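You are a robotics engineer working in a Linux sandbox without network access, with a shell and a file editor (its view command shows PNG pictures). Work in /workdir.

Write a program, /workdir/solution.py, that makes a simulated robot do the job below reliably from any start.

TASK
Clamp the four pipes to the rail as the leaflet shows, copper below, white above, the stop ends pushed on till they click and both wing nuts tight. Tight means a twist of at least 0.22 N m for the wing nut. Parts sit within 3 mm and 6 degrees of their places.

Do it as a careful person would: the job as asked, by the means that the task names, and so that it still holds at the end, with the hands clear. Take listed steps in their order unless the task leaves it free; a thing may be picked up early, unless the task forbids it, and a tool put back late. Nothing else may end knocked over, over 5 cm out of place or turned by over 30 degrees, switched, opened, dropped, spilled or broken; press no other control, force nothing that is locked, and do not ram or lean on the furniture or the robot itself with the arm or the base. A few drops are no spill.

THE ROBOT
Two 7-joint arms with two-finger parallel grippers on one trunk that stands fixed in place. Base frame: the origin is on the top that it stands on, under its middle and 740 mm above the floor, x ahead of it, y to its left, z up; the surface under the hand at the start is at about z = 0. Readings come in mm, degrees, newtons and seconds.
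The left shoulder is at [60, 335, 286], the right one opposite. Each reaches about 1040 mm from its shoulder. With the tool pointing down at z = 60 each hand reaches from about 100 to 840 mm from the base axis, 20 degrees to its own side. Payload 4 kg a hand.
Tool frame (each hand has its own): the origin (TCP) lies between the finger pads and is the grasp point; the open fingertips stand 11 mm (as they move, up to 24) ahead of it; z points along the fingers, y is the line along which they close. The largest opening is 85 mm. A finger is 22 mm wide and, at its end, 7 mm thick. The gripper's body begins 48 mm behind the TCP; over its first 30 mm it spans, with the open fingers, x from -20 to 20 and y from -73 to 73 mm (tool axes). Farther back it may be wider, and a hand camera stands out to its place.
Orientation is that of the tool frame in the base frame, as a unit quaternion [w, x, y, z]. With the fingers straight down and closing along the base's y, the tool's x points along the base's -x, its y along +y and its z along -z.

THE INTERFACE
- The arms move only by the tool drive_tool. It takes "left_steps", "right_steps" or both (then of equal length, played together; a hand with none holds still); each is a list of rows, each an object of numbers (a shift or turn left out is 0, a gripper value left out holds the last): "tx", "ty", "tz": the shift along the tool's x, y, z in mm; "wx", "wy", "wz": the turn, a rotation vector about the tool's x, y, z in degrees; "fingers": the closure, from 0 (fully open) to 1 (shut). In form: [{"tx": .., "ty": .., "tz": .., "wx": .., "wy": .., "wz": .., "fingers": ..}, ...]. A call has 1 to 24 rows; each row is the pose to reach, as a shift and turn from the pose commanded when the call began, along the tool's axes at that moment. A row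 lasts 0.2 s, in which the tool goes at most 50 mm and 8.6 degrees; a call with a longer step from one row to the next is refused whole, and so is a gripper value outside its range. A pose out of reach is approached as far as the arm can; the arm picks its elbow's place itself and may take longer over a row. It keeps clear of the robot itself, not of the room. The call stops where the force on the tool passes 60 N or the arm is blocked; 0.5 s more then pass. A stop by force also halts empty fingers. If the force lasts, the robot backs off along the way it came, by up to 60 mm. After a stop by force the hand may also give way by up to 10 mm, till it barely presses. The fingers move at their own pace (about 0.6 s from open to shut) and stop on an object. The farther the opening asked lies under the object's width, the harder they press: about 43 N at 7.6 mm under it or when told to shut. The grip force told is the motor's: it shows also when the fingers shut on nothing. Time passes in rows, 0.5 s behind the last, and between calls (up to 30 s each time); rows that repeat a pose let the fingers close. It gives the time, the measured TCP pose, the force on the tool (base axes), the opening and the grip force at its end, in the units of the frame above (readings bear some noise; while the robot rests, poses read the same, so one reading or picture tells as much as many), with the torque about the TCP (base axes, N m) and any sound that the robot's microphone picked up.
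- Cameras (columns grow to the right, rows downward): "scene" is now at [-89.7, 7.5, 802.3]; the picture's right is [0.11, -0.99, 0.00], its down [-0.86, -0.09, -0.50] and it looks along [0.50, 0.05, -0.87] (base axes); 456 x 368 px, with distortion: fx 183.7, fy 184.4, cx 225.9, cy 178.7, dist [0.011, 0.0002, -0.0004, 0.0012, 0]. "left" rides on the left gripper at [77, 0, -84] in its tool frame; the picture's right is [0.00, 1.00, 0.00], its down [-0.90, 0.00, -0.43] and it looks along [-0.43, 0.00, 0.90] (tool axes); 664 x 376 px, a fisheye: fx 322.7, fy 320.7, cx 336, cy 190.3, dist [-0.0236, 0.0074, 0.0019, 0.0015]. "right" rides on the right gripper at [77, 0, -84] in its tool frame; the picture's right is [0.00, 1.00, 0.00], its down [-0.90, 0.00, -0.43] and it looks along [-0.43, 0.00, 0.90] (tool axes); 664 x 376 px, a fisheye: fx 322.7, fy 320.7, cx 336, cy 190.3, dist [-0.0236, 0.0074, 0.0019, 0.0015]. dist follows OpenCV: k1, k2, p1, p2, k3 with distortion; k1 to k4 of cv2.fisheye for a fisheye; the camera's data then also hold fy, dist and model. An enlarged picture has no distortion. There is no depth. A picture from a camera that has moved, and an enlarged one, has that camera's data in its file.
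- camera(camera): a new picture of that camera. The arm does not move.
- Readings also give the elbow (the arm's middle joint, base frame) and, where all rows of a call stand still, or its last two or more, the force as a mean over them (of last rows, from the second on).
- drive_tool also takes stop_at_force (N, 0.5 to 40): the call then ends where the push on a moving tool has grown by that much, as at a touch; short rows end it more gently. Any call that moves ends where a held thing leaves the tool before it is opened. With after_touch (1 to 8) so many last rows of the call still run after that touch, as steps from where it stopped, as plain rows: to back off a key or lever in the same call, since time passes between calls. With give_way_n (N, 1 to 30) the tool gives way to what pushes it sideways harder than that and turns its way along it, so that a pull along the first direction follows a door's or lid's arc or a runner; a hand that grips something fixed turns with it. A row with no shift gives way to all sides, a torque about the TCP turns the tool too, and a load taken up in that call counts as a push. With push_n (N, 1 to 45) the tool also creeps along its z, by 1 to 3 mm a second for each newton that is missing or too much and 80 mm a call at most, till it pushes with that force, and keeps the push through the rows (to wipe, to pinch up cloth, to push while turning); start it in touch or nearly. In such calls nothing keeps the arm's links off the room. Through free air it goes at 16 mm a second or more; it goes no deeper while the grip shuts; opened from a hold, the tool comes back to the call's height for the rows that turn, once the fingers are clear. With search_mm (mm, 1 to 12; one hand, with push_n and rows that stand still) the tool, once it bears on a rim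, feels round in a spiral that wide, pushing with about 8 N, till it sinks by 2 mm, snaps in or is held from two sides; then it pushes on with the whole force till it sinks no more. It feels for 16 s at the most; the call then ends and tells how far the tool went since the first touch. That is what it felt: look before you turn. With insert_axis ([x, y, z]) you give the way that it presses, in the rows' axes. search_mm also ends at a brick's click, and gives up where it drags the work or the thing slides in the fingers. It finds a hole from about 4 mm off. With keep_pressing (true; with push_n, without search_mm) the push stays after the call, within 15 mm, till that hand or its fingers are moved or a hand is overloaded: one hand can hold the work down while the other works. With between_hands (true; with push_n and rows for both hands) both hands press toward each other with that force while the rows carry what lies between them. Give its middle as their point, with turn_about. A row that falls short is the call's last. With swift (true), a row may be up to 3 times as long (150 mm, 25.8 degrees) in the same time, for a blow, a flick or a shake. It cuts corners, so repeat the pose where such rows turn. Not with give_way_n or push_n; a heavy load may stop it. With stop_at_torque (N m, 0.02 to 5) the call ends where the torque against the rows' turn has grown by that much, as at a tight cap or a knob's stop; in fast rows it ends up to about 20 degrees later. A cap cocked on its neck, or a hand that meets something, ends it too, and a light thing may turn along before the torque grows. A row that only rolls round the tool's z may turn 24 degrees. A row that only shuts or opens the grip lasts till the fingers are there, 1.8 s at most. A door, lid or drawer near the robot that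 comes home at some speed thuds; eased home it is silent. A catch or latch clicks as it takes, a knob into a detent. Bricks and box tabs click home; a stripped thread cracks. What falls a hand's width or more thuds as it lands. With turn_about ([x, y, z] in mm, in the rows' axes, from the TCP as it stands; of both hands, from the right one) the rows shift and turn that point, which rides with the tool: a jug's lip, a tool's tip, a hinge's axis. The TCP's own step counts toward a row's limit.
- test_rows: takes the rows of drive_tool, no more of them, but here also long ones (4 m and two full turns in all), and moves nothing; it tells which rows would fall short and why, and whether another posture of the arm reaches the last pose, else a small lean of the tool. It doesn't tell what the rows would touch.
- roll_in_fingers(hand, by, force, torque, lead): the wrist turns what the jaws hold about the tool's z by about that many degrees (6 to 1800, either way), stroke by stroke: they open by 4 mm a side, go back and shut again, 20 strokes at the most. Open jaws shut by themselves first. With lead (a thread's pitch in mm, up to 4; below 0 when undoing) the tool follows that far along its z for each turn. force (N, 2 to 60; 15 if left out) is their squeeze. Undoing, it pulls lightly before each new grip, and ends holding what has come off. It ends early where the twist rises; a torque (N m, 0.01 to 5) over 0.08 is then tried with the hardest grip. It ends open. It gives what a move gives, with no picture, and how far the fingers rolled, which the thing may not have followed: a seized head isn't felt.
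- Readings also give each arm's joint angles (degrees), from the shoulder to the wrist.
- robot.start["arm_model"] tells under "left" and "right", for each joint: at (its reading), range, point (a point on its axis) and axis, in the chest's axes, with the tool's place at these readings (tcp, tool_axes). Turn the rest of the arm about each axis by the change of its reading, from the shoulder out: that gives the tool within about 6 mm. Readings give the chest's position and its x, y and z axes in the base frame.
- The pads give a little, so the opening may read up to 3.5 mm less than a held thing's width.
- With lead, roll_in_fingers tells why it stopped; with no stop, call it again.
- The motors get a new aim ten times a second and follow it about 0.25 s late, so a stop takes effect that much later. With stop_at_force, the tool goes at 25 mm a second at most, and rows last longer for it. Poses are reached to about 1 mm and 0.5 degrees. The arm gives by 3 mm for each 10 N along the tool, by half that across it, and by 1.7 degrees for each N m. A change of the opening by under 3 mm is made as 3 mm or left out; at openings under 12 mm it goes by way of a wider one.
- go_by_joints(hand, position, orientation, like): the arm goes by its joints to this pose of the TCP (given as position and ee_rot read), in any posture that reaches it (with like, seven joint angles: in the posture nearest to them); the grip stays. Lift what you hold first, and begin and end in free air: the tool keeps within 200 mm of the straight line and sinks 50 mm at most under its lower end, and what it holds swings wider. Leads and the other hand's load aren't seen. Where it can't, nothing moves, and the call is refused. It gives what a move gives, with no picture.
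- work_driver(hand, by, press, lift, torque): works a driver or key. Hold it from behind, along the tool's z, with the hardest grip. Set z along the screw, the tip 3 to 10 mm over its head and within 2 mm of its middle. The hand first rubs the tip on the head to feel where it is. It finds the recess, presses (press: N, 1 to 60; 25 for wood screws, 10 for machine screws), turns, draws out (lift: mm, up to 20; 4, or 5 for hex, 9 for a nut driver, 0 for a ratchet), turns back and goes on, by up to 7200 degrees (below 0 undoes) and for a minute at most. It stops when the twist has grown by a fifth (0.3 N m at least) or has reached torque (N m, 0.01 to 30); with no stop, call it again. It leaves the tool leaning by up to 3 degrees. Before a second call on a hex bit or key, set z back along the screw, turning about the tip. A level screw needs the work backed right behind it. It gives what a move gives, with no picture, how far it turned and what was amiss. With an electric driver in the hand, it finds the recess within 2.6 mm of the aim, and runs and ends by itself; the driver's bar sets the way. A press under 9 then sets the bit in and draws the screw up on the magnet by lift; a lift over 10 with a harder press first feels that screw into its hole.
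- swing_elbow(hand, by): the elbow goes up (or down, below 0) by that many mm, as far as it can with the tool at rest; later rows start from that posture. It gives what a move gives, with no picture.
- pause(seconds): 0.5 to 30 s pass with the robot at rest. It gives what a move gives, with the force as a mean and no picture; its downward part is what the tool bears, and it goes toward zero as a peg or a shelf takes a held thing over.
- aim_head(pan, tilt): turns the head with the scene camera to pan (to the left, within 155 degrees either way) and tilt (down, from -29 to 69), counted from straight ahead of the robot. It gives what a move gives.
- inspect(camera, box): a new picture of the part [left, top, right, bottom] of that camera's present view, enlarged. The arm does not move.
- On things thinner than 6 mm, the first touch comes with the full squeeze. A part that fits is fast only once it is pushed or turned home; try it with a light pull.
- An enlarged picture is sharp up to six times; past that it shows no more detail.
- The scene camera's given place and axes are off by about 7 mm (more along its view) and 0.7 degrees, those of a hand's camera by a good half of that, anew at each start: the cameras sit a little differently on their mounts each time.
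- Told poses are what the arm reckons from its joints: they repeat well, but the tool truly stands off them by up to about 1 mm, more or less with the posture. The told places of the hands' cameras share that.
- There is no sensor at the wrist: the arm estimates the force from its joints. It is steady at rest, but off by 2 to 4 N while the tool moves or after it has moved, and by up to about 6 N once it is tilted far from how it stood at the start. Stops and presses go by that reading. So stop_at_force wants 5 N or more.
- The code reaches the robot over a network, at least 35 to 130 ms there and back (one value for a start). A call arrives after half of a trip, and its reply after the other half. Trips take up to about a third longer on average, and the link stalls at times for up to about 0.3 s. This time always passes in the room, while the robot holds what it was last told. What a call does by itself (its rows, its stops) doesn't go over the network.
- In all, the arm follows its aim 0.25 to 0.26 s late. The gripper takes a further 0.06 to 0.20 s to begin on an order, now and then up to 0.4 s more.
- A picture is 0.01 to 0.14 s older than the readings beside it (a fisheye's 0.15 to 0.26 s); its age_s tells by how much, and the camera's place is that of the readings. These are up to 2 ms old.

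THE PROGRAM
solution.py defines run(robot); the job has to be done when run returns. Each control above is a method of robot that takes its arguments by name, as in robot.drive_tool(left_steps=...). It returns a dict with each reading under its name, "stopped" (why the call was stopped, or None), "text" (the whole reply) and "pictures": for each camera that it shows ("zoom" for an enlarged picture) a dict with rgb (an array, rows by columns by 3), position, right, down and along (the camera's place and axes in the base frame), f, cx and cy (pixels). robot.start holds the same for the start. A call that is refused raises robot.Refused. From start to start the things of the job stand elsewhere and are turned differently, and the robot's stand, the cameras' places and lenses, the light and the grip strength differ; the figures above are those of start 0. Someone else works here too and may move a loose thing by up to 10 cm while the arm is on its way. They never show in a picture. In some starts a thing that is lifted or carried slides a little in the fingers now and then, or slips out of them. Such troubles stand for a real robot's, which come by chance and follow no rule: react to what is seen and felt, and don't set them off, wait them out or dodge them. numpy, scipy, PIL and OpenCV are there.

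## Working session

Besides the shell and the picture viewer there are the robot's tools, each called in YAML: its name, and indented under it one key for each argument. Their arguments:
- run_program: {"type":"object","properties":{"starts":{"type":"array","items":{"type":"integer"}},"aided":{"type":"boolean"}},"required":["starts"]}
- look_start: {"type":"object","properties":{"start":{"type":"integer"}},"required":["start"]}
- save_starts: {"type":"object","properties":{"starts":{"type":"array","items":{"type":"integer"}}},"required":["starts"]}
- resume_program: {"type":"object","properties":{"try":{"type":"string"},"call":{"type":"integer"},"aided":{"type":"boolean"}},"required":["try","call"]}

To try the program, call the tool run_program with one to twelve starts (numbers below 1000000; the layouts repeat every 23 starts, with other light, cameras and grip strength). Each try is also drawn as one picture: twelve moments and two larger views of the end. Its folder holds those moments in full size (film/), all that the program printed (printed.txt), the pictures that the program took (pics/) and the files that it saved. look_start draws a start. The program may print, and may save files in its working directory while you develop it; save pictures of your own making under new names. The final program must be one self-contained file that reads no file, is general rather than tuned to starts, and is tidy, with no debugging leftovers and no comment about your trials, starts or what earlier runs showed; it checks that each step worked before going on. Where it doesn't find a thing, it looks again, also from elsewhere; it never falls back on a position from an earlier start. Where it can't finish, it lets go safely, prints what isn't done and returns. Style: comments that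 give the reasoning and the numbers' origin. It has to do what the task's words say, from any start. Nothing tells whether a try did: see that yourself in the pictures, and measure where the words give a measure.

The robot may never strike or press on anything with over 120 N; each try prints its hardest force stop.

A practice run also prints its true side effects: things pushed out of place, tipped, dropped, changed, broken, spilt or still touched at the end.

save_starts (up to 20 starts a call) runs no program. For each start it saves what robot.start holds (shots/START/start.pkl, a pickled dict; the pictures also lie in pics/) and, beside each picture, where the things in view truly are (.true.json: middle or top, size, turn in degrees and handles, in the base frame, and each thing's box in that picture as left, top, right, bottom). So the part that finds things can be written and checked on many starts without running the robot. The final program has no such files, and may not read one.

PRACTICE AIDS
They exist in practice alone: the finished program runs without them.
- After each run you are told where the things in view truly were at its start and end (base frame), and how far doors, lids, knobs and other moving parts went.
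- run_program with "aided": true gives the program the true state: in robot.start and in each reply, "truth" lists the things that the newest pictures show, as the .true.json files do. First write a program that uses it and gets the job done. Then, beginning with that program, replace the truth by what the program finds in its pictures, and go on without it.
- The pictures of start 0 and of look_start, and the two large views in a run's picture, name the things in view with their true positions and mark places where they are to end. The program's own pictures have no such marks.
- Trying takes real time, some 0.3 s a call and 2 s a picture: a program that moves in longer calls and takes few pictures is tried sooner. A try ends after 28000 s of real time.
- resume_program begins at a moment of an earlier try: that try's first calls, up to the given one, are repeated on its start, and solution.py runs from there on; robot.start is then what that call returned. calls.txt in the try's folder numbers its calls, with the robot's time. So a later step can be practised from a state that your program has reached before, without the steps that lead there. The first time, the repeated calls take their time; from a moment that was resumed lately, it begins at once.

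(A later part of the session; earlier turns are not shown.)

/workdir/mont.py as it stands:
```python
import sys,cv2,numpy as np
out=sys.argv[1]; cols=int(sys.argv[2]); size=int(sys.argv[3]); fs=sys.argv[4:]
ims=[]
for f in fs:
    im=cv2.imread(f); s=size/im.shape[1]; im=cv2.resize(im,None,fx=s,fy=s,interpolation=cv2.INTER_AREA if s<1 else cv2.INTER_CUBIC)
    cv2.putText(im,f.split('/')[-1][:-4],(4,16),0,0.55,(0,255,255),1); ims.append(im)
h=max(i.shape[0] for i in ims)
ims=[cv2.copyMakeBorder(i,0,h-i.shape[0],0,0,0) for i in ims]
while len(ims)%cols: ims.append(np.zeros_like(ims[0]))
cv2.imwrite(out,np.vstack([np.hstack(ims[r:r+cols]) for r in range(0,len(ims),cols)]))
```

run_program:
  starts: [10,11,12,13,14,15,16]

```text
start 10: the program ran to its end; ended at 1657 s after 972 calls; force stops 0; side effects: none; picture: runs/035_start10/film.png
truly, at the start (base frame, mm): green clamp half middle [318.0, 81.0, 10.0], turned -180.0 degrees; black middle clamp middle [-8.0, 188.0, 22.0], turned 93.0 degrees; green clamp half middle [158.0, -89.0, 10.0], turned 143.0 degrees; clamp cover plate middle [218.0, 146.0, 16.0], turned 133.0 degrees; green clamp half middle [137.0, -26.0, 10.0], turned -54.0 degrees; black middle clamp middle [413.0, 157.0, 22.0], turned 56.0 degrees; green clamp half middle [94.0, 92.0, 10.0], turned 148.0 degrees; clamp cover plate middle [172.0, 196.0, 16.0], turned 133.0 degrees; copper pipe length middle [616.0, -340.0, 25.0], turned 155.0 degrees; copper pipe length middle [670.0, -366.0, 25.0], turned 155.0 degrees; white pipe length middle [724.0, -391.0, 25.0], turned 155.0 degrees; white pipe length middle [779.0, -417.0, 25.0], turned 155.0 degrees; wing nut middle [266.0, -112.0, 9.0], turned -20.0 degrees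; wing nut middle [473.0, 13.0, 9.0], turned -116.0 degrees; pipe stop end middle [557.0, -81.0, 14.0], turned 7.0 degrees; pipe stop end middle [600.0, -129.0, 14.0], turned 16.0 degrees
truly, at the end (base frame, mm): green clamp half middle [477.0, -208.0, 32.0], turned 135.0 degrees; black middle clamp middle [357.0, -88.0, 64.0], turned 135.0 degrees; green clamp half middle [358.0, -88.0, 96.0], turned -45.0 degrees; clamp cover plate middle [477.0, -208.0, 108.0], turned 135.0 degrees; green clamp half middle [357.0, -88.0, 32.0], turned -45.0 degrees; black middle clamp middle [477.0, -208.0, 64.0], turned -45.0 degrees; green clamp half middle [478.0, -208.0, 96.0], turned 135.0 degrees; clamp cover plate middle [336.0, -54.0, 102.0], turned 139.0 degrees; copper pipe length middle [434.0, -130.0, 42.0], turned 45.0 degrees; copper pipe length middle [399.0, -165.0, 42.0], turned 45.0 degrees; white pipe length middle [435.0, -131.0, 86.0], turned 45.0 degrees; white pipe length middle [400.0, -166.0, 86.0], turned 45.0 degrees; wing nut middle [303.0, 244.0, 9.0], turned 28.0 degrees; wing nut middle [473.0, 13.0, 9.0], turned -116.0 degrees; pipe stop end middle [341.0, -37.0, 42.0], turned 45.0 degrees; pipe stop end middle [342.0, -37.0, 86.0], turned -135.0 degrees
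.17  0.19  0.03]
SAVED 13 call 584 cpu 106 wall 1200
[590 994s] examine green clamp half 0.9 [-2.22 -0.05  0.   -0.   -0.    3.07]
[590 994s] pick left green clamp half 1.18 [158.81 -88.94  30.93] [51.03  0.  ] 50 True
[594 1001s]   short -0.23 [ 1.6 -0.2  1.5]
[600 1012s] in hand green clamp half 1.0 [-0.59  0.66  1.96  0.    0.4  -0.  ] 30
[602 1016s]   entry [0. 0.] 0.21 [ 2.4  0.3 -0.9]
[603 1019s]   seat -0.2 [ 0.1 -1.   0.7]
[608 1024s] review green clamp half 0.91 0.99 [-0.03 -0.22 -0.35 -0.46  0.22 -0.25]
SAVED 14 call 608 cpu 108 wall 1246
[614 1036s] examine cover 0.94 [-0.77 -0.72 -0.    0.   -0.   -0.43]
[614 1036s] pick right cover 2.04 [217.74 145.37  38.43] [-137.51    0.  ] 40 True
[619 1044s]   short -0.33 [1.6 0.1 0.5]
[624 1051s] in hand cover 0.99 [-0.12 -0.15  0.03 -0.   -0.33  0.  ] 30
[626 1055s]   entry [0. 0.] 0.45 [1.5 0.2 0. ]
[627 1058s]   seat -0.15 [1.6 0.1 1.7]
[632 1062s] review cover 0.64 0.99 [ 0.14  0.86 -0.38 -0.51 -0.03  0.16]
SAVED 15 call 632 cpu 111 wall 1289
[635 1066s] examine cover 0.95 [-0.23 -0.3  -0.    0.   -0.   -0.48]
[635 1066s] pick right cover 1.82 [171.35 195.35  38.43] [-137.49    0.  ] 40 True
[640 1075s]   short -0.33 [ 1.3 -0.5 -0.2]
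   !! 644 drive_tool thud stopped in row 6 (right hand): the held thing left the tool; the commanded pose is now the measured one
Setback: the cover slipped out of the right hand.
[644 1080s] SETBACK the cover slipped out of the right hand
[654 1088s] review cover 0.4 0.07 [-0.93 -2.03 -0.1   0.36  0.24  0.24]
[657 1091s] examine cover 1.0 [ -3.55   0.51 -14.     0.    -0.    -0.74]
[657 1091s] pick right cover 0.89 [263.08  50.38  24.43] [-133.56    0.  ] 40 True
[662 1100s]   short -0.13 [0.7 0.7 0.3]
   !! 666 drive_tool None stopped in row 5 (right hand): the held thing left the tool; the commanded pose is now the measured one
Setback: the cover slipped out of the right hand.
[666 1104s] SETBACK the cover slipped out of the right hand
[676 1112s] review cover 0.44 0.09 [-0.29 -1.93 -0.06  0.19  0.22  1.52]
Traceback (most recent call last):
  File "solution.py", line 2050, in run
    try: job.fit(kind,goal)
         ~~~~~~~^^^^^^^^^^^
  File "solution.py", line 1930, in fit
    plan = self.fetch(kind, goal, [self.pusher] if kind is STOP_END else self.arms)
  File "solution.py", line 1553, in fetch
    raise Hopeless(f"no {kind.name} is in sight and within reach")
<run_path>.Hopeless: no cover is in sight and within reach
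SETBACK no cover is in sight and within reach

start 11: the program crashed; ended at 1387 s after 849 calls; force stops 0; side effects: none; picture: runs/035_start11/film.png
truly, at the start (base frame, mm): green clamp half middle [386.0, 163.0, 10.0], turned -99.0 degrees; black middle clamp middle [322.0, -248.0, 22.0], turned -125.0 degrees; green clamp half middle [135.0, -5.0, 10.0], turned 126.0 degrees; clamp cover plate middle [303.0, 217.0, 16.0], turned 128.0 degrees; green clamp half middle [199.0, -119.0, 10.0], turned -176.0 degrees; black middle clamp middle [29.0, 186.0, 22.0], turned 99.0 degrees; green clamp half middle [136.0, 131.0, 10.0], turned 112.0 degrees; clamp cover plate middle [261.0, 271.0, 16.0], turned 128.0 degrees; copper pipe length middle [656.0, -261.0, 25.0], turned 123.0 degrees; copper pipe length middle [688.0, -311.0, 25.0], turned 123.0 degrees; white pipe length middle [721.0, -361.0, 25.0], turned 123.0 degrees; white pipe length middle [754.0, -411.0, 25.0], turned 123.0 degrees; wing nut middle [464.0, 118.0, 9.0], turned 95.0 degrees; wing nut middle [476.0, 8.0, 9.0], turned 109.0 degrees; pipe stop end middle [660.0, -123.0, 14.0], turned -3.0 degrees; pipe stop end middle [369.0, 65.0, 14.0], turned -137.0 degrees
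truly, at the end (base frame, mm): green clamp half middle [477.0, -208.0, 32.0], turned -45.0 degrees; black middle clamp middle [356.0, -88.0, 64.0], turned -45.0 degrees; green clamp half middle [357.0, -88.0, 96.0], turned 135.0 degrees; clamp cover plate middle [477.0, -208.0, 108.0], turned 135.0 degrees; green clamp half middle [357.0, -88.0, 32.0], turned 135.0 degrees; black middle clamp middle [478.0, -209.0, 64.0], turned 135.0 degrees; green clamp half middle [477.0, -208.0, 96.0], turned -45.0 degrees; clamp cover plate middle [358.0, -88.0, 108.0], turned 135.0 degrees; copper pipe length middle [435.0, -130.0, 42.0], turned 45.0 degrees; copper pipe length middle [399.0, -165.0, 42.0], turned 45.0 degrees; white pipe length middle [434.0, -130.0, 86.0], turned 45.0 degrees; white pipe length middle [399.0, -166.0, 86.0], turned 45.0 degrees; wing nut middle [357.0, -88.0, 121.0], turned 149.0 degrees; wing nut middle [477.0, -209.0, 121.0], turned -140.0 degrees; pipe stop end middle [306.0, -73.0, 86.0], turned -135.0 degrees; pipe stop end middle [306.0, -72.0, 42.0], turned -135.0 degrees
 in hand wing nut 1.0 [ 0.01  0.04  0.09  0.    0.36 -0.  ] 42
[753 1212s]   short 1.39 [ 1.1 -0.4 -0.4]
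[758 1218s] examine wing nut 0.98 [-0.35 -0.81 -0.    0.   -0.    0.03]
[758 1218s] pick left wing nut 2.14 [509.29  34.47  27.18] [-209.62    0.  ] 38 True
[762 1225s]   short -0.38 [ 1.  -0.6  0.2]
[767 1232s] in hand wing nut 0.92 [-0.37  0.13 -0.17  0.   -0.66 -0.  ] 18
[771 1238s]   touch [0. 0.] -0.69 144.1 [-0.7 -0.2  2.8]
[774 1245s]   pull 143.3 143.3 [ 0.2 -0.4 -8.9] [0.2  0.15 0.14]
[781 1257s]   stroke 0.0 100.6 5.41 5.79 17 [-3.8  1.2  0. ] [0.29 0.2  0.03]
[787 1268s]   stroke 0.0 100.8 4.71 5.16 17 [-4.5 -0.5 -1.2] [ 0.33 -0.14  0.14]
[793 1280s]   stroke 0.0 101.2 4.61 4.54 16 [-3.6  1.  -1.1] [0.26 0.04 0.14]
[799 1291s]   stroke 0.0 100.6 3.51 3.91 16 [-4.9  0.5 -0.3] [ 0.35 -0.11  0.02]
[805 1302s]   stroke 0.0 101.1 3.41 3.29 17 [-3.4  1.4 -0.5] [ 0.34 -0.14  0.4 ]
[811 1313s]   stroke 0.0 101.1 2.41 2.66 16 [-4.2  0.9 -0.2] [0.33 0.09 0.1 ]
[817 1324s]   stroke 0.0 101.0 2.21 2.04 16 [-4.5  1.7 -0.1] [ 0.32 -0.22  0.04]
[823 1335s]   stroke 0.0 101.0 1.41 1.41 16 [-3.6 -0.7 -1. ] [0.39 0.21 0.26]
[829 1350s]   stroke 0.0 49.4 1.11 0.79 17 [-1.6  0.  -0.1] [ 0.22 -0.08  0.21]
[835 1363s]   stroke 0.0 26.1 0.71 0.19 17 [ 0.4 -0.5 -1.3] [0.11 0.07 0.23]
[840 1373s]   stroke 123.99 137.4 1.01 -0.0 17 [ 0.7 -2.  -1. ] [ 0.41 -0.15 -0.01]
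[841 1374s]      119.99 [ 0.29 -0.28  0.45] 0.13
[842 1375s]      115.99 [0.37 0.03 0.44] 0.13
[843 1376s]      111.99 [0.16 0.31 0.72] 0.13
[844 1377s]      107.99 [ 0.07 -0.21  0.72] 0.13
Traceback (most recent call last):
  File "solution.py", line 2052, in run
    for a in job.arms: job.park(a)
                       ~~~~~~~~^^^
  File "solution.py", line 1421, in park
    self.travel(arm, tool_pose(place, arm.bearing(place) + 180 + roll), alone=False)
    ~~~~~~~~~~~^^^^^^^^^^^^^^^^^^^^^^^^^^^^^^^^^^^^^^^^^^^^^^^^^^^^^^^^^^^^^^^^^^^^^
  File "solution.py", line 1407, in travel
    arm.move(self.route(arm, goal, then, opening), opening)
    ~~~~~~~~^^^^^^^^^^^^^^^^^^^^^^^^^^^^^^^^^^^^^^^^^^^^^^^
  File "solution.py", line 976, in move
    raise Setback(f"the {self.side} arm didn't arrive: {reply['stopped'] or 'out of reach'}")
<run_path>.Setback: the left arm didn't arrive: out of reach

start 12: the program ran to its end; ended at 1323 s after 802 calls; force stops 0; side effects: none; picture: runs/035_start12/film.png
truly, at the start (base frame, mm): green clamp half middle [458.0, 67.0, 10.0], turned 14.0 degrees; black middle clamp middle [399.0, 139.0, 22.0], turned -54.0 degrees; green clamp half middle [227.0, 65.0, 10.0], turned 109.0 degrees; clamp cover plate middle [264.0, 263.0, 16.0], turned 132.0 degrees; green clamp half middle [299.0, 175.0, 10.0], turned 125.0 degrees; black middle clamp middle [196.0, -51.0, 22.0], turned 76.0 degrees; green clamp half middle [98.0, 72.0, 10.0], turned 160.0 degrees; clamp cover plate middle [218.0, 314.0, 16.0], turned 132.0 degrees; copper pipe length middle [580.0, -217.0, 25.0], turned 145.0 degrees; copper pipe length middle [629.0, -252.0, 25.0], turned 145.0 degrees; white pipe length middle [678.0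, -286.0, 25.0], turned 145.0 degrees; white pipe length middle [727.0, -321.0, 25.0], turned 145.0 degrees; wing nut middle [504.0, 150.0, 9.0], turned -65.0 degrees; wing nut middle [327.0, 304.0, 9.0], turned -40.0 degrees; pipe stop end middle [638.0, -8.0, 14.0], turned -30.0 degrees; pipe stop end middle [605.0, -58.0, 14.0], turned 22.0 degrees
truly, at the end (base frame, mm): green clamp half middle [478.0, -137.0, 32.0], turned 135.0 degrees; black middle clamp middle [478.0, -138.0, 64.0], turned -46.0 degrees; green clamp half middle [478.0, -137.0, 96.0], turned 133.0 degrees; clamp cover plate middle [477.0, -137.0, 108.0], turned 133.0 degrees; green clamp half middle [357.0, -17.0, 32.0], turned 135.0 degrees; black middle clamp middle [357.0, -17.0, 64.0], turned 135.0 degrees; green clamp half middle [358.0, -17.0, 96.0], turned 135.0 degrees; clamp cover plate middle [358.0, -17.0, 108.0], turned 135.0 degrees; copper pipe length middle [435.0, -60.0, 42.0], turned 45.0 degrees; copper pipe length middle [400.0, -95.0, 42.0], turned 45.0 degrees; white pipe length middle [436.0, -60.0, 86.0], turned 45.0 degrees; white pipe length middle [400.0, -95.0, 86.0], turned 45.0 degrees; wing nut middle [477.0, -138.0, 121.0], turned 91.0 degrees; wing nut middle [357.0, -18.0, 121.0], turned 59.0 degrees; pipe stop end middle [343.0, 33.0, 85.0], turned 46.0 degrees; pipe stop end middle [306.0, -2.0, 42.0], turned 45.0 degrees
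41  0.31  0.11]
[672 1086s]   stroke 0.0 22.6 -1.9 0.28 17 [-4.5  1.6  4.7] [-0.26 -0.06  0.19]
[678 1098s]   stroke 70.64 87.1 -1.7 -0.09 17 [0.  2.4 0. ] [-0.14  0.   -0.01]
[679 1098s]      66.64 [-0.33 -0.22  0.37] 0.02
[680 1099s]      62.64 [ 0.43 -0.02  0.87] 0.02
SAVED 17 call 682 cpu 94 wall 1573
[686 1108s] examine wing nut 0.96 [ 1.59 -0.07  0.04 -0.12 -2.95 -1.49]
   ?? 690 right hand would fall short: row 21 (row 21: the arm would meet the robot's body; short by 96.0 mm and 0.0 degrees; another posture of the arm reaches the last pose)
   ?? 691 right hand would fall short: row 17 (row 17: the arm would meet the robot's body; short by 55.0 mm and 6.0 degrees; another posture of the arm reaches the last pose)
[696 1129s] examine wing nut 0.95 [ 0.38  0.01  1.77 -0.01 -0.4  -0.26]
[696 1129s] pick right wing nut 8.81 [318.23 292.04  24.86] [48.96 45.  ] 62 False
[701 1136s]   short 0.94 [ 3.4 -1.2 -0.4]
[703 1140s] set down 2.89 [405.  175.    8.3] [-30.   -45.45]
[706 1149s] in hand wing nut 0.98 [-0.39 -0.07  1.7  -0.   -0.01  0.  ] 42
[708 1154s]   short 1.02 [1.4 1.  1.4]
[714 1163s] examine wing nut 0.96 [ -0.97  -0.17  -0.    -0.01   0.   179.66]
[714 1163s] pick right wing nut 2.26 [405.33 175.93  27.18] [-119.74    0.  ] 38 True
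[718 1170s]   short -0.38 [ 2.4  0.3 -0.9]
[723 1174s] in hand wing nut 0.84 [-0.25 -0.17 -1.01  0.   -0.92  0.  ] 18
[727 1181s]   touch [0. 0.] -0.66 144.1 [ 1.7 -3.1  2.9]
[730 1188s]   pull 143.1 143.1 [  5.5  -1.  -10. ] [-0.01  0.64  0.23]
[736 1198s]   stroke 0.0 83.2 5.94 5.79 18 [ 0.3 -7.6 -1.4] [-0.13  0.43  0.42]
[741 1208s]   stroke 0.0 94.6 4.94 5.22 18 [ 0.5 -7.9  0.2] [-0.31  0.54  0.09]
[747 1218s]   stroke 0.0 97.0 5.14 4.62 18 [ 0.7 -6.8 -0.1] [-0.08  0.29  0.14]
[753 1229s]   stroke 0.0 99.3 4.14 4.0 18 [-0.9 -6.2 -0.1] [-0.22  0.3   0.11]
[759 1241s]   stroke 0.0 100.2 3.64 3.38 18 [ 1.5 -6.  -0.4] [-0.17  0.51  0.14]
[765 1252s]   stroke 0.0 100.2 2.74 2.75 18 [-3.  -7.5 -0.6] [-0.22  0.17  0.3 ]
[771 1262s]   stroke 0.0 100.6 2.44 2.13 18 [-2.2 -3.7 -1.3] [-0.18  0.38  0.1 ]
[777 1273s]   stroke 0.0 100.3 1.54 1.5 18 [-0.4 -6.5 -0.5] [-0.28  0.5   0.23]
[783 1286s]   stroke 0.0 42.8 1.34 0.88 18 [ 3.4 -4.2  0.1] [-0.2   0.71  0.15]
[789 1299s]   stroke 0.0 35.3 0.14 0.29 18 [ 1.8 -3.4 -0.6] [0.17 0.31 0.25]
[794 1309s]   stroke 99.24 116.2 0.24 0.02 17 [ 3.5 -1.2  0.3] [0.2  0.43 0.06]
[795 1310s]      95.24 [0.03 0.33 0.56] 0.17
[796 1311s]      91.24 [0.09 0.3  0.71] 0.17
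[802 1323s] DONE

start 13: the program ran to its end; ended at 1550 s after 912 calls; force stops 0; side effects: none; picture: runs/035_start13/film.png
truly, at the start (base frame, mm): green clamp half middle [470.0, 121.0, 10.0], turned -161.0 degrees; black middle clamp middle [327.0, 295.0, 22.0], turned -155.0 degrees; green clamp half middle [132.0, 87.0, 10.0], turned 139.0 degrees; clamp cover plate middle [221.0, 226.0, 16.0], turned 107.0 degrees; green clamp half middle [355.0, 178.0, 10.0], turned 165.0 degrees; black middle clamp middle [193.0, 32.0, 22.0], turned 4.0 degrees; green clamp half middle [49.0, 183.0, 10.0], turned 154.0 degrees; clamp cover plate middle [200.0, 291.0, 16.0], turned 107.0 degrees; copper pipe length middle [589.0, -214.0, 25.0], turned 133.0 degrees; copper pipe length middle [630.0, -258.0, 25.0], turned 133.0 degrees; white pipe length middle [670.0, -302.0, 25.0], turned 133.0 degrees; white pipe length middle [711.0, -346.0, 25.0], turned 133.0 degrees; wing nut middle [598.0, -59.0, 9.0], turned -76.0 degrees; wing nut middle [570.0, 63.0, 9.0], turned -62.0 degrees; pipe stop end middle [512.0, 25.0, 14.0], turned 39.0 degrees; pipe stop end middle [359.0, -224.0, 14.0], turned -28.0 degrees
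truly, at the end (base frame, mm): green clamp half middle [477.0, -138.0, 32.0], turned -45.0 degrees; black middle clamp middle [477.0, -138.0, 64.0], turned 135.0 degrees; green clamp half middle [477.0, -138.0, 96.0], turned 135.0 degrees; clamp cover plate middle [221.0, 226.0, 16.0], turned 107.0 degrees; green clamp half middle [358.0, -18.0, 32.0], turned -45.0 degrees; black middle clamp middle [358.0, -18.0, 64.0], turned -45.0 degrees; green clamp half middle [535.0, -314.0, 15.0], turned 49.0 degrees; clamp cover plate middle [200.0, 291.0, 16.0], turned 107.0 degrees; copper pipe length middle [435.0, -60.0, 42.0], turned 45.0 degrees; copper pipe length middle [400.0, -95.0, 42.0], turned 45.0 degrees; white pipe length middle [436.0, -61.0, 86.0], turned 45.0 degrees; white pipe length middle [400.0, -96.0, 86.0], turned 45.0 degrees; wing nut middle [598.0, -59.0, 9.0], turned -76.0 degrees; wing nut middle [570.0, 63.0, 9.0], turned -62.0 degrees; pipe stop end middle [341.0, 34.0, 42.0], turned -135.0 degrees; pipe stop end middle [342.0, 33.0, 86.0], turned -133.0 degrees
tback: the right arm didn't arrive: out of reach.
[613 981s] SETBACK the right arm didn't arrive: out of reach
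   ?? 617 right hand would fall short: row 1, 2, 3, 4 (row 1: the arm would meet the other arm; short by 93.0 mm and 0.0 degrees; no clear posture reaches the last pose from here; 
   ?? 618 right hand would fall short: row 1, 2, 3, 4, 5, 6 (row 1: the arm would meet the other arm; short by 163.0 mm and 0.0 degrees; no clear posture reaches the last pose from
   ?? 619 right hand would fall short: row 1, 2 (row 1: the arm would meet the other arm; short by 48.0 mm and 0.0 degrees; no clear posture reaches the last pose from here; it doe
   ?? 620 right hand would fall short: row 1, 2 (row 1: the arm would meet the other arm; short by 93.0 mm and 0.0 degrees; no clear posture reaches the last pose from here; it doe
   ?? 621 right hand would fall short: row 1, 2, 3, 4, 5, 6 (row 1: the arm would meet the other arm; short by 263.0 mm and 0.0 degrees; no clear posture reaches the last pose from
[627 993s] review green clamp half 0.24 0.0 [-0.19  0.15  0.   -0.02 -0.11 -0.17]
[697 1128s] clear green clamp half [  4.   -88.31  15.24]
[704 1146s] examine green clamp half 0.19 [-9.57 -0.   -6.47  0.   -0.46 -0.  ]
[790 1329s] examine green clamp half 0.22 [ 2.74 -7.33 -0.    0.    0.   -9.29]
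   ?? 868 left hand would fall short: row 15, 16 (row 15: the arm would meet the other arm; short by 23.0 mm and 7.0 degrees; another posture of the arm reaches the last pose)
[872 1485s] examine green clamp half 0.0 [ 28.36 -10.94 -37.    11.63 -89.45  11.63]
   !! 890 drive_tool thud stopped in row 12 (right hand): the held thing left the tool; the commanded pose is now the measured one
Setback: the green clamp half slipped out of the right hand.
[890 1521s] SETBACK the green clamp half slipped out of the right hand
[900 1532s] review green clamp half 0.26 0.0 [-0.27  0.17  0.01 -0.12 -0.    0.22]
[903 1536s] examine green clamp half 0.12 [ 37.   -21.1    6.52 -38.71  83.83 -38.71]
Traceback (most recent call last):
  File "solution.py", line 2050, in run
    try: job.fit(kind,goal)
         ~~~~~~~^^^^^^^^^^^
  File "solution.py", line 1930, in fit
    plan = self.fetch(kind, goal, [self.pusher] if kind is STOP_END else self.arms)
  File "solution.py", line 1553, in fetch
    raise Hopeless(f"no {kind.name} is in sight and within reach")
<run_path>.Hopeless: no green clamp half is in sight and within reach
SETBACK no green clamp half is in sight and within reach

start 14: the program ran to its end; ended at 1204 s after 740 calls; force stops 0; side effects: none; picture: runs/035_start14/film.png
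truly, at the start (base frame, mm): green clamp half middle [316.0, 119.0, 10.0], turned 108.0 degrees; black middle clamp middle [272.0, -125.0, 22.0], turned -5.0 degrees; green clamp half middle [172.0, -7.0, 10.0], turned 108.0 degrees; clamp cover plate middle [210.0, 245.0, 16.0], turned 137.0 degrees; green clamp half middle [535.0, -16.0, 10.0], turned 36.0 degrees; black middle clamp middle [434.0, 240.0, 22.0], turned -124.0 degrees; green clamp half middle [49.0, 106.0, 10.0], turned 123.0 degrees; clamp cover plate middle [160.0, 291.0, 16.0], turned 137.0 degrees; copper pipe length middle [612.0, -227.0, 25.0], turned 123.0 degrees; copper pipe length middle [645.0, -277.0, 25.0], turned 123.0 degrees; white pipe length middle [678.0, -327.0, 25.0], turned 123.0 degrees; white pipe length middle [711.0, -377.0, 25.0], turned 123.0 degrees; wing nut middle [624.0, -68.0, 9.0], turned -31.0 degrees; wing nut middle [644.0, -11.0, 9.0], turned -52.0 degrees; pipe stop end middle [564.0, -143.0, 14.0], turned -68.0 degrees; pipe stop end middle [754.0, -116.0, 14.0], turned 98.0 degrees
truly, at the end (base frame, mm): green clamp half middle [358.0, -18.0, 32.0], turned -45.0 degrees; black middle clamp middle [478.0, -138.0, 64.0], turned -45.0 degrees; green clamp half middle [358.0, -18.0, 96.0], turned -45.0 degrees; clamp cover plate middle [478.0, -138.0, 108.0], turned 135.0 degrees; green clamp half middle [478.0, -138.0, 32.0], turned 135.0 degrees; black middle clamp middle [357.0, -17.0, 64.0], turned 135.0 degrees; green clamp half middle [478.0, -138.0, 96.0], turned 135.0 degrees; clamp cover plate middle [160.0, 291.0, 16.0], turned 137.0 degrees; copper pipe length middle [435.0, -59.0, 42.0], turned 45.0 degrees; copper pipe length middle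 [400.0, -96.0, 42.0], turned 45.0 degrees; white pipe length middle [399.0, -94.0, 86.0], turned 45.0 degrees; white pipe length middle [435.0, -60.0, 86.0], turned 45.0 degrees; wing nut middle [624.0, -68.0, 9.0], turned -31.0 degrees; wing nut middle [644.0, -11.0, 9.0], turned -52.0 degrees; pipe stop end middle [305.0, -1.0, 86.0], turned 42.0 degrees; pipe stop end middle [307.0, -3.0, 42.0], turned 45.0 degrees
0. 0.] -0.76 [ 0.5 -1.4  0. ]
[635 1045s]   seat 0.53 [ 0.  -0.8  0.7]
[640 1049s] review green clamp half 0.93 0.94 [-0.69  0.32 -0.33 -0.24  0.26 -0.23]
SAVED 13 call 640 cpu 126 wall 1299
[643 1053s] examine green clamp half 1.0 [-0.36 -1.58  0.   -0.   -0.    0.24]
[643 1053s] pick right green clamp half 2.51 [177.78  -4.71  32.96] [-162.24   15.  ] 50 True
[647 1059s]   short 0.04 [0.3 0.1 1.8]
[652 1064s] in hand green clamp half 0.99 [-0.44 -0.34  0.22 -0.    0.03 -0.  ] 30
[654 1068s]   entry [0. 0.] -0.2 [ 0.8 -1.7 -0.5]
[656 1073s]   seat 3.31 [-0.1 -1.9  1.4]
Setback: the green clamp half came to rest 3 mm off its height.
[656 1073s] SETBACK the green clamp half came to rest 3 mm off its height
[659 1076s] set down 1.7 [ 195. -105.   10.] [-120.     15.03]
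[662 1078s] in hand green clamp half 1.0 [ 0.49 -0.32  3.27 -0.    0.38 -0.  ] 30
[664 1083s]   short 1.28 [ 0.8 -0.7  1.1]
[672 1090s] review green clamp half 0.23 0.0 [ 1.04  0.4  -0.05  0.07 -0.14  0.9 ]
[678 1103s] examine green clamp half 1.0 [-2.25  0.13 -0.    0.   -0.   -0.51]
[678 1103s] pick left green clamp half 1.08 [ 193.98 -107.01   30.93] [-119.49    0.  ] 50 True
[683 1115s]   short -0.33 [-0.5 -0.7 -0.1]
[689 1125s] in hand green clamp half 0.93 [-0.2  -0.16  2.75  0.   -0.47 -0.  ] 30
[691 1129s]   entry [0. 0.] -0.47 [ 0.6  0.6 -0.9]
[693 1134s]   seat 1.63 [-2.6  0.8  9.1]
[698 1138s] review green clamp half 0.9 0.96 [ 0.09 -0.66 -0.31  0.15  0.18  0.08]
SAVED 14 call 698 cpu 133 wall 1406
[703 1148s] examine cover 1.0 [ 1.55 -1.2  -0.    0.   -0.   -0.33]
[703 1148s] pick right cover 2.04 [210.49 245.54  38.43] [-132.57    0.  ] 40 True
[708 1157s]   short -0.63 [ 1.  -0.9  0.5]
[713 1163s] in hand cover 1.0 [-0.44 -0.29 -0.78 -0.   -0.24  0.  ] 30
[715 1167s]   entry [0. 0.] 0.73 [ 0.9 -0.9 -0.1]
[716 1170s]   seat -0.37 [ 1.6 -1.5  0.1]
[721 1174s] review cover 0.62 1.0 [-0.43  0.32 -0.27 -0.37 -0.04  0.16]
SAVED 15 call 721 cpu 135 wall 1448
[724 1178s] examine cover 0.29 [-3.71  4.75  0.   -0.    0.   -0.64]
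Traceback (most recent call last):
  File "solution.py", line 2050, in run
    try: job.fit(kind,goal)
         ~~~~~~~^^^^^^^^^^^
  File "solution.py", line 1930, in fit
    plan = self.fetch(kind, goal, [self.pusher] if kind is STOP_END else self.arms)
  File "solution.py", line 1553, in fetch
    raise Hopeless(f"no {kind.name} is in sight and within reach")
<run_path>.Hopeless: no cover is in sight and within reach
SETBACK no cover is in sight and within reach

start 15: the program ran to its end; ended at 1302 s after 821 calls; force stops 0; side effects: none; picture: runs/035_start15/film.png
truly, at the start (base frame, mm): green clamp half middle [351.0, -195.0, 10.0], turned 143.0 degrees; black middle clamp middle [286.0, 317.0, 22.0], turned -11.0 degrees; green clamp half middle [132.0, 113.0, 10.0], turned 124.0 degrees; clamp cover plate middle [222.0, 217.0, 16.0], turned 130.0 degrees; green clamp half middle [293.0, 83.0, 10.0], turned -148.0 degrees; black middle clamp middle [184.0, 5.0, 22.0], turned 157.0 degrees; green clamp half middle [74.0, 180.0, 10.0], turned 149.0 degrees; clamp cover plate middle [178.0, 269.0, 16.0], turned 130.0 degrees; copper pipe length middle [636.0, -188.0, 25.0], turned 123.0 degrees; copper pipe length middle [669.0, -238.0, 25.0], turned 123.0 degrees; white pipe length middle [702.0, -289.0, 25.0], turned 123.0 degrees; white pipe length middle [735.0, -339.0, 25.0], turned 123.0 degrees; wing nut middle [496.0, 49.0, 9.0], turned -80.0 degrees; wing nut middle [533.0, -11.0, 9.0], turned -128.0 degrees; pipe stop end middle [610.0, -6.0, 14.0], turned 10.0 degrees; pipe stop end middle [437.0, 108.0, 14.0], turned 66.0 degrees
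truly, at the end (base frame, mm): green clamp half middle [477.0, -137.0, 32.0], turned -45.0 degrees; black middle clamp middle [477.0, -138.0, 64.0], turned -45.0 degrees; green clamp half middle [477.0, -138.0, 96.0], turned 135.0 degrees; clamp cover plate middle [477.0, -138.0, 108.0], turned 135.0 degrees; black middle clamp middle [357.0, -17.0, 64.0], turned 135.0 degrees; green clamp half middle [357.0, -17.0, 96.0], turned 134.0 degrees; clamp cover plate middle [357.0, -17.0, 108.0], turned 135.0 degrees; copper pipe length middle [435.0, -59.0, 42.0], turned 45.0 degrees; copper pipe length middle [400.0, -96.0, 42.0], turned 45.0 degrees; white pipe length middle [435.0, -60.0, 86.0], turned 45.0 degrees; white pipe length middle [399.0, -95.0, 86.0], turned 45.0 degrees; wing nut middle [357.0, -18.0, 121.0], turned -56.0 degrees; wing nut middle [477.0, -138.0, 121.0], turned 45.0 degrees; pipe stop end middle [342.0, 34.0, 86.0], turned -135.0 degrees; pipe stop end middle [341.0, 34.0, 42.0], turned 45.0 degrees; pipe stop end middle [306.0, -1.0, 86.0], turned -135.0 degrees
84 [ 1.71 -0.05 -2.44 -0.    2.37  0.  ] 16
[681 1075s]   short 2.53 [-1.4 -0.2  2.2]
[686 1081s] examine wing nut 0.88 [ -0.59  -0.     0.48   0.    -3.22 -16.84]
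[686 1081s] pick right wing nut 6.3 [493.07 106.56  24.8 ] [-3.38 45.  ] 62 False
[691 1093s]   short 0.3 [ 0.9 -2.7  0.8]
Setback: the right hand closed to 4 mm instead of 42.
[693 1096s] SETBACK the right hand closed to 4 mm instead of 42
[703 1109s] review wing nut 0.19 0.97 [ 0.24 -0.07  0.5  -0.   -0.   -0.87]
[709 1119s] examine wing nut 0.22 [ 14.4  -25.14   3.88 -62.73  74.69 -67.32]
[721 1140s] examine wing nut 0.95 [   0.78    0.17    0.     -0.     -0.   -178.56]
[721 1140s] pick left wing nut 2.25 [542.27 102.22  27.18] [-182.03    0.  ] 38 True
[725 1148s]   short -0.08 [-1.2  1.  -0.9]
[730 1155s] in hand wing nut 0.95 [-0.81  0.25  0.89 -0.    0.88 -0.  ] 18
[735 1164s]   touch [0. 0.] 0.16 144.5 [-1.1  1.2  0. ]
[738 1170s]   pull 143.2 143.2 [-0.9  0.1 -6.9] [-0.24 -0.1   0.03]
[744 1180s]   stroke 0.0 74.9 5.66 6.38 18 [-2.9  0.6 -0.2] [-0.29 -0.29  0.02]
[750 1190s]   stroke 0.0 94.8 5.26 5.79 17 [-1.7 -0.1 -0.5] [-0.05 -0.19  0.  ]
[756 1199s]   stroke 0.0 98.0 4.36 5.17 17 [-1.3  4.2 -1.9] [-0.27 -0.28 -0.01]
[762 1209s]   stroke 0.0 98.7 3.96 4.55 17 [-1.5  4.  -1.1] [-0.25 -0.25  0.08]
[768 1219s]   stroke 0.0 99.0 3.56 3.93 16 [-3.1  2.8 -2. ] [-0.36 -0.41  0.01]
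[774 1228s]   stroke 0.0 99.1 2.86 3.3 16 [-3.7  2.3 -0.6] [-0.21 -0.23  0.07]
[780 1238s]   stroke 0.0 99.4 2.26 2.68 16 [-3.9  5.5 -1.9] [-0.26 -0.27 -0.05]
[786 1249s]   stroke 0.0 99.6 1.16 2.05 16 [-3.1  4.9 -1.5] [-0.33 -0.23  0.07]
[792 1259s]   stroke 0.0 99.8 1.06 1.43 16 [-3.6  4.3 -0.1] [-0.05 -0.21 -0.04]
[798 1272s]   stroke 0.0 41.7 0.86 0.8 16 [-2.9  4.1 -0.1] [-0.27 -0.19  0.1 ]
[803 1281s]   stroke 128.68 144.3 0.66 0.66 17 [ 0.2  0.7 -2.4] [-0.08 -0.1   0.06]
[804 1282s]      124.68 [-0.41  0.06  0.32] 0.02
[805 1283s]      120.68 [-0.11 -0.19  0.33] 0.02
[806 1284s]      116.68 [-0.2   0.06  0.23] 0.02
[807 1285s]      112.68 [ 0.02 -0.33  0.09] 0.02
[808 1286s]      108.68 [-0.27 -0.03  0.27] 0.02
[809 1287s]      104.68 [-0.28 -0.1   0.25] 0.02
[810 1288s]      100.68 [-0.11 -0.16  0.11] 0.02
[811 1289s]      96.68 [-0.04 -0.3   0.03] 0.02
[812 1290s]      92.68 [ 0.01 -0.28 -0.12] 0.02
[813 1290s]      88.68 [-0.1  -0.23  0.02] 0.02
[814 1292s]      84.68 [-0.17 -0.36  0.24] 0.02
[815 1292s]      80.68 [-0.19 -0.32  0.48] 0.02
[816 1293s]      76.68 [-0.05 -0.04  0.56] 0.02
[821 1302s] DONE

start 16: the program ran to its end; ended at 1487 s after 894 calls; force stops 0; side effects: none; picture: runs/035_start16/film.png
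truly, at the start (base frame, mm): green clamp half middle [339.0, -183.0, 10.0], turned -130.0 degrees; black middle clamp middle [452.0, 120.0, 22.0], turned 67.0 degrees; green clamp half middle [133.0, 100.0, 10.0], turned 115.0 degrees; clamp cover plate middle [273.0, 230.0, 16.0], turned 137.0 degrees; green clamp half middle [155.0, -37.0, 10.0], turned 141.0 degrees; black middle clamp middle [181.0, 410.0, 22.0], turned -4.0 degrees; green clamp half middle [72.0, 154.0, 10.0], turned 143.0 degrees; clamp cover plate middle [223.0, 276.0, 16.0], turned 137.0 degrees; copper pipe length middle [679.0, -141.0, 25.0], turned 135.0 degrees; copper pipe length middle [721.0, -184.0, 25.0], turned 135.0 degrees; white pipe length middle [763.0, -227.0, 25.0], turned 135.0 degrees; white pipe length middle [805.0, -270.0, 25.0], turned 135.0 degrees; wing nut middle [495.0, 181.0, 9.0], turned -68.0 degrees; wing nut middle [374.0, 243.0, 9.0], turned 105.0 degrees; pipe stop end middle [610.0, -59.0, 14.0], turned 99.0 degrees; pipe stop end middle [490.0, 32.0, 14.0], turned -83.0 degrees
truly, at the end (base frame, mm): green clamp half middle [478.0, -138.0, 32.0], turned -45.0 degrees; black middle clamp middle [478.0, -138.0, 64.0], turned 135.0 degrees; green clamp half middle [477.0, -138.0, 96.0], turned -45.0 degrees; clamp cover plate middle [477.0, -138.0, 108.0], turned 135.0 degrees; green clamp half middle [358.0, -18.0, 32.0], turned -45.0 degrees; black middle clamp middle [358.0, -18.0, 64.0], turned 135.0 degrees; green clamp half middle [358.0, -17.0, 96.0], turned 135.0 degrees; clamp cover plate middle [357.0, -17.0, 108.0], turned 135.0 degrees; copper pipe length middle [399.0, -95.0, 42.0], turned 45.0 degrees; copper pipe length middle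 [435.0, -60.0, 42.0], turned 45.0 degrees; white pipe length middle [435.0, -60.0, 86.0], turned 45.0 degrees; white pipe length middle [400.0, -95.0, 86.0], turned 45.0 degrees; wing nut middle [357.0, -18.0, 121.0], turned -179.0 degrees; wing nut middle [477.0, -138.0, 121.0], turned 158.0 degrees; pipe stop end middle [306.0, -1.0, 42.0], turned 45.0 degrees; pipe stop end middle [342.0, 34.0, 42.0], turned -135.0 degrees
 stroke 0.0 68.1 3.25 3.36 18 [-2.1 -2.2  0.2] [ 0.48 -0.01  0.03]
[749 1222s]   stroke 0.0 68.2 2.35 2.74 18 [-3.1 -1.3 -1. ] [ 0.16 -0.14 -0.11]
[755 1235s]   stroke 0.0 68.0 1.85 2.11 18 [-4.   1.3  0.2] [ 0.17 -0.03 -0.08]
[761 1246s]   stroke 0.0 67.7 1.25 1.49 18 [-0.1 -1.6 -0.3] [ 0.43 -0.01  0.1 ]
[767 1258s]   stroke 0.0 24.2 1.15 0.86 18 [-0.2 -1.1 -0.2] [ 0.31  0.08 -0.17]
[773 1271s]   stroke 0.0 20.2 0.15 0.25 18 [ 1.3 -1.5 -0.9] [ 0.53  0.48 -0.01]
[778 1281s]   stroke 146.14 159.3 0.55 0.14 17 [ 1.  -0.7  0.1] [ 0.51  0.18 -0.22]
[779 1283s]      142.14 [0.29 0.38 0.25] -0.01
[780 1284s]      138.14 [ 0.73 -0.14  0.56] -0.01
[781 1285s]      134.14 [0.3  0.17 0.59] -0.01
SAVED 17 call 783 cpu 151 wall 1547
[787 1295s] examine wing nut 0.89 [ -3.4   -1.15  -6.22  20.64 -95.95  14.18]
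[787 1295s] pick left wing nut 7.5 [483.05 177.4   24.6 ] [21.78 45.  ] 62 False
[792 1309s]   short 0.1 [ 0.4 -1.2  1.2]
[794 1312s] set down 3.88 [475.  105.    8.3] [ 60.   -43.03]
[797 1318s] in hand wing nut 0.99 [ 1.42  0.   -0.73 -0.   -2.66  0.  ] 42
[799 1323s]   short -1.11 [-0.5  0.4 -0.5]
[805 1332s] examine wing nut 0.99 [  0.33   0.27  -0.     0.09  -0.   178.96]
[805 1332s] pick left wing nut 2.19 [475.42 105.08  27.19] [-210.24    0.  ] 38 True
[809 1339s]   short 0.11 [ 0.8 -0.1 -0.5]
[814 1345s] in hand wing nut 0.9 [-0.65  0.05  0.73  0.   -0.34 -0.  ] 18
[818 1351s]   touch [0. 0.] -0.17 144.6 [0.2 0.6 2.6]
[821 1358s]   pull 143.2 143.2 [ 0.  -0.3 -4.8] [ 0.27 -0.07  0.01]
[828 1368s]   stroke 0.0 104.2 5.53 5.81 18 [-1.3  1.2 -0.4] [0.26 0.02 0.13]
[834 1379s]   stroke 0.0 104.1 5.13 5.18 18 [-2.2 -1.7  0. ] [ 0.48 -0.15 -0.11]
[840 1389s]   stroke 0.0 104.4 4.43 4.56 18 [-1.2 -0.3 -0.4] [ 0.32 -0.03  0.07]
[846 1400s]   stroke 0.0 104.0 3.43 3.93 18 [-1.  -1.2 -0.3] [0.2  0.28 0.15]
[852 1411s]   stroke 0.0 104.2 3.23 3.31 18 [ 0.8 -1.5 -0.3] [ 0.3   0.52 -0.01]
[858 1421s]   stroke 0.0 104.0 2.33 2.68 18 [-2.7 -1.5 -1.3] [ 0.27  0.24 -0.03]
[864 1431s]   stroke 0.0 104.3 1.83 2.06 18 [-1.6  1.6 -0.3] [-0.06  0.02  0.09]
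[870 1441s]   stroke 0.0 104.4 1.33 1.43 18 [-2.3 -0.4 -0.9] [0.38 0.11 0.06]
[876 1454s]   stroke 0.0 46.7 0.13 0.81 18 [0.2 0.  0.6] [ 0.32  0.16 -0.1 ]
[882 1466s]   stroke 0.0 36.4 0.23 0.2 17 [-1.1  1.  -0.7] [ 0.12 -0.08  0.07]
[887 1475s]   stroke 137.92 152.5 0.03 0.07 17 [ 0.8 -0.9 -0.6] [ 0.26  0.22 -0.02]
[888 1476s]      133.92 [0.28 0.18 0.62] 0.02
[889 1477s]      129.92 [0.3  0.11 0.77] 0.02
[894 1487s] DONE
```

```bash
cd /workdir
grep -H 'SETBACK\|!!\| clear ' runs/035*/printed.txt | grep -v snap | cut -c10-190; awk '/SAVED 13/{f=1} f' runs/035_start13/printed.txt | cut -c1-230 | head -16
```

```text
start10/printed.txt:   ?? 45 left hand would fall short: row 5, 6, 7, 8 (row 5: joint 6 at its end (1 is at the shoulder); short by 46.0 mm and 22.0 degrees; no clear posture reache
start10/printed.txt:   ?? 46 left hand would fall short: row 3, 4 (row 3: joint 4 at its end (1 is at the shoulder); short by 4.0 mm and 2.0 degrees; no clear posture reaches the la
start10/printed.txt:   ?? 47 left hand would fall short: row 5, 6, 7, 8 (row 5: joint 4, 6 at its end (1 is at the shoulder); short by 11.0 mm and 5.0 degrees; no clear posture reac
start10/printed.txt:   ?? 49 left hand would fall short: row 7, 8, 9, 10, 11, 12, 13, 14, 15 (row 7: joint 6, 7 at its end (1 is at the shoulder); short by 45.0 mm and 21.0 degrees;
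start10/printed.txt:   !! 122 drive_tool None stopped in row 4 (right hand): the held thing left the tool; the commanded pose is now the measured one
start10/printed.txt:[122 221s] SETBACK the green clamp half slipped out of the right hand
start10/printed.txt:[152 260s] clear stop end [183.18  18.6   14.25]
start10/printed.txt:[168 288s] clear wing nut [135.09  75.94   9.07]
start10/printed.txt:   !! 644 drive_tool thud stopped in row 6 (right hand): the held thing left the tool; the commanded pose is now the measured one
start10/printed.txt:[644 1080s] SETBACK the cover slipped out of the right hand
start10/printed.txt:   !! 666 drive_tool None stopped in row 5 (right hand): the held thing left the tool; the commanded pose is now the measured one
start10/printed.txt:[666 1104s] SETBACK the cover slipped out of the right hand
start10/printed.txt:SETBACK no cover is in sight and within reach
start11/printed.txt:   ?? 44 left hand would fall short: row 4, 5, 6, 7, 8, 9, 10, 11, 12 (row 4: joint 6, 7 at its end (1 is at the shoulder); short by 15.0 mm and 21.0 degrees; no
start11/printed.txt:   ?? 45 left hand would fall short: row 4 (row 4: joint 4 at its end (1 is at the shoulder); short by 45.0 mm and 22.0 degrees; no clear posture reaches the las
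start11/printed.txt:   ?? 46 left hand would fall short: row 5, 6, 7, 8 (row 5: joint 4 at its end (1 is at the shoulder); short by 9.0 mm and 4.0 degrees; no clear posture reaches 
start11/printed.txt:   ?? 47 left hand would fall short: row 7, 8, 9, 10, 11, 12, 13, 14, 15 (row 7: joint 6, 7 at its end (1 is at the shoulder); short by 45.0 mm and 21.0 degrees;
start11/printed.txt:[531 845s] SETBACK the right hand closed to 0 mm instead of 30
start13/printed.txt:   !! 114 drive_tool None stopped in row 4 (right hand): the held thing left the tool; the commanded pose is now the measured one
start13/printed.txt:[114 201s] SETBACK the green clamp half slipped out of the right hand
start13/printed.txt:[613 981s] SETBACK the right arm didn't arrive: out of reach
start13/printed.txt:   ?? 617 right hand would fall short: row 1, 2, 3, 4 (row 1: the arm would meet the other arm; short by 93.0 mm and 0.0 degrees; no clear posture reaches the la
start13/printed.txt:   ?? 618 right hand would fall short: row 1, 2, 3, 4, 5, 6 (row 1: the arm would meet the other arm; short by 163.0 mm and 0.0 degrees; no clear posture reaches
start13/printed.txt:   ?? 619 right hand would fall short: row 1, 2 (row 1: the arm would meet the other arm; short by 48.0 mm and 0.0 degrees; no clear posture reaches the last pos
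start13/printed.txt:   ?? 620 right hand would fall short: row 1, 2 (row 1: the arm would meet the other arm; short by 93.0 mm and 0.0 degrees; no clear posture reaches the last pos
start13/printed.txt:   ?? 621 right hand would fall short: row 1, 2, 3, 4, 5, 6 (row 1: the arm would meet the other arm; short by 263.0 mm and 0.0 degrees; no clear posture reaches
start13/printed.txt:[697 1128s] clear green clamp half [  4.   -88.31  15.24]
start13/printed.txt:   !! 890 drive_tool thud stopped in row 12 (right hand): the held thing left the tool; the commanded pose is now the measured one
start13/printed.txt:[890 1521s] SETBACK the green clamp half slipped out of the right hand
start13/printed.txt:SETBACK no green clamp half is in sight and within reach
start14/printed.txt:[94 170s] clear stop end [-151.96  -58.08   14.31]
start14/printed.txt:   !! 296 drive_tool None stopped in row 4 (right hand): the held thing left the tool; the commanded pose is now the measured one
start14/printed.txt:[296 499s] SETBACK the black clamp slipped out of the right hand
start14/printed.txt:[315 525s] SETBACK the right hand closed to 0 mm instead of 30
start14/printed.txt:   !! 473 drive_tool None stopped in row 4 (right hand): the held thing left the tool; the commanded pose is now the measured one
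start14/printed.txt:[473 791s] SETBACK the white pipe slipped out of the right hand
start14/printed.txt:[656 1073s] SETBACK the green clamp half came to rest 3 mm off its height
start14/printed.txt:SETBACK no cover is in sight and within reach
start15/printed.txt:[693 1096s] SETBACK the right hand closed to 4 mm instead of 42
SAVED 13 call 603 cpu 118 wall 1235
[606 970s] examine green clamp half 1.0 [-0.66  2.54 -0.   -0.    0.    0.94]
[606 970s] pick right green clamp half 1.4 [ 49.09 183.76  30.93] [-116.61    0.  ] 50 True
[611 978s]   short 0.37 [ 1.2 -0.7  0.4]
Setback: the right arm didn't arrive: out of reach.
[613 981s] SETBACK the right arm didn't arrive: out of reach
   ?? 617 right hand would fall short: row 1, 2, 3, 4 (row 1: the arm would meet the other arm; short by 93.0 mm and 0.0 degrees; no clear posture reaches the last pose from here; 
   ?? 618 right hand would fall short: row 1, 2, 3, 4, 5, 6 (row 1: the arm would meet the other arm; short by 163.0 mm and 0.0 degrees; no clear posture reaches the last pose from
   ?? 619 right hand would fall short: row 1, 2 (row 1: the arm would meet the other arm; short by 48.0 mm and 0.0 degrees; no clear posture reaches the last pose from here; it doe
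   ?? 620 right hand would fall short: row 1, 2 (row 1: the arm would meet the other arm; short by 93.0 mm and 0.0 degrees; no clear posture reaches the last pose from here; it doe
   ?? 621 right hand would fall short: row 1, 2, 3, 4, 5, 6 (row 1: the arm would meet the other arm; short by 263.0 mm and 0.0 degrees; no clear posture reaches the last pose from
[627 993s] review green clamp half 0.24 0.0 [-0.19  0.15  0.   -0.02 -0.11 -0.17]
[697 1128s] clear green clamp half [  4.   -88.31  15.24]
[704 1146s] examine green clamp half 0.19 [-9.57 -0.   -6.47  0.   -0.46 -0.  ]
[790 1329s] examine green clamp half 0.22 [ 2.74 -7.33 -0.    0.    0.   -9.29]
   ?? 868 left hand would fall short: row 15, 16 (row 15: the arm would meet the other arm; short by 23.0 mm and 7.0 degrees; another posture of the arm reaches the last pose)
```

```bash
cd /workdir && python mont.py /tmp/m.png 3 480 runs/035_start14/fit_0724.jpg runs/035_start10/fit_0676.jpg runs/035_start13/fit_0704.jpg runs/035_start13/fit_0872.jpg runs/035_start13/fit_0903.jpg runs/035_start14/fit_0703.jpg
```

```text
(no output)
```

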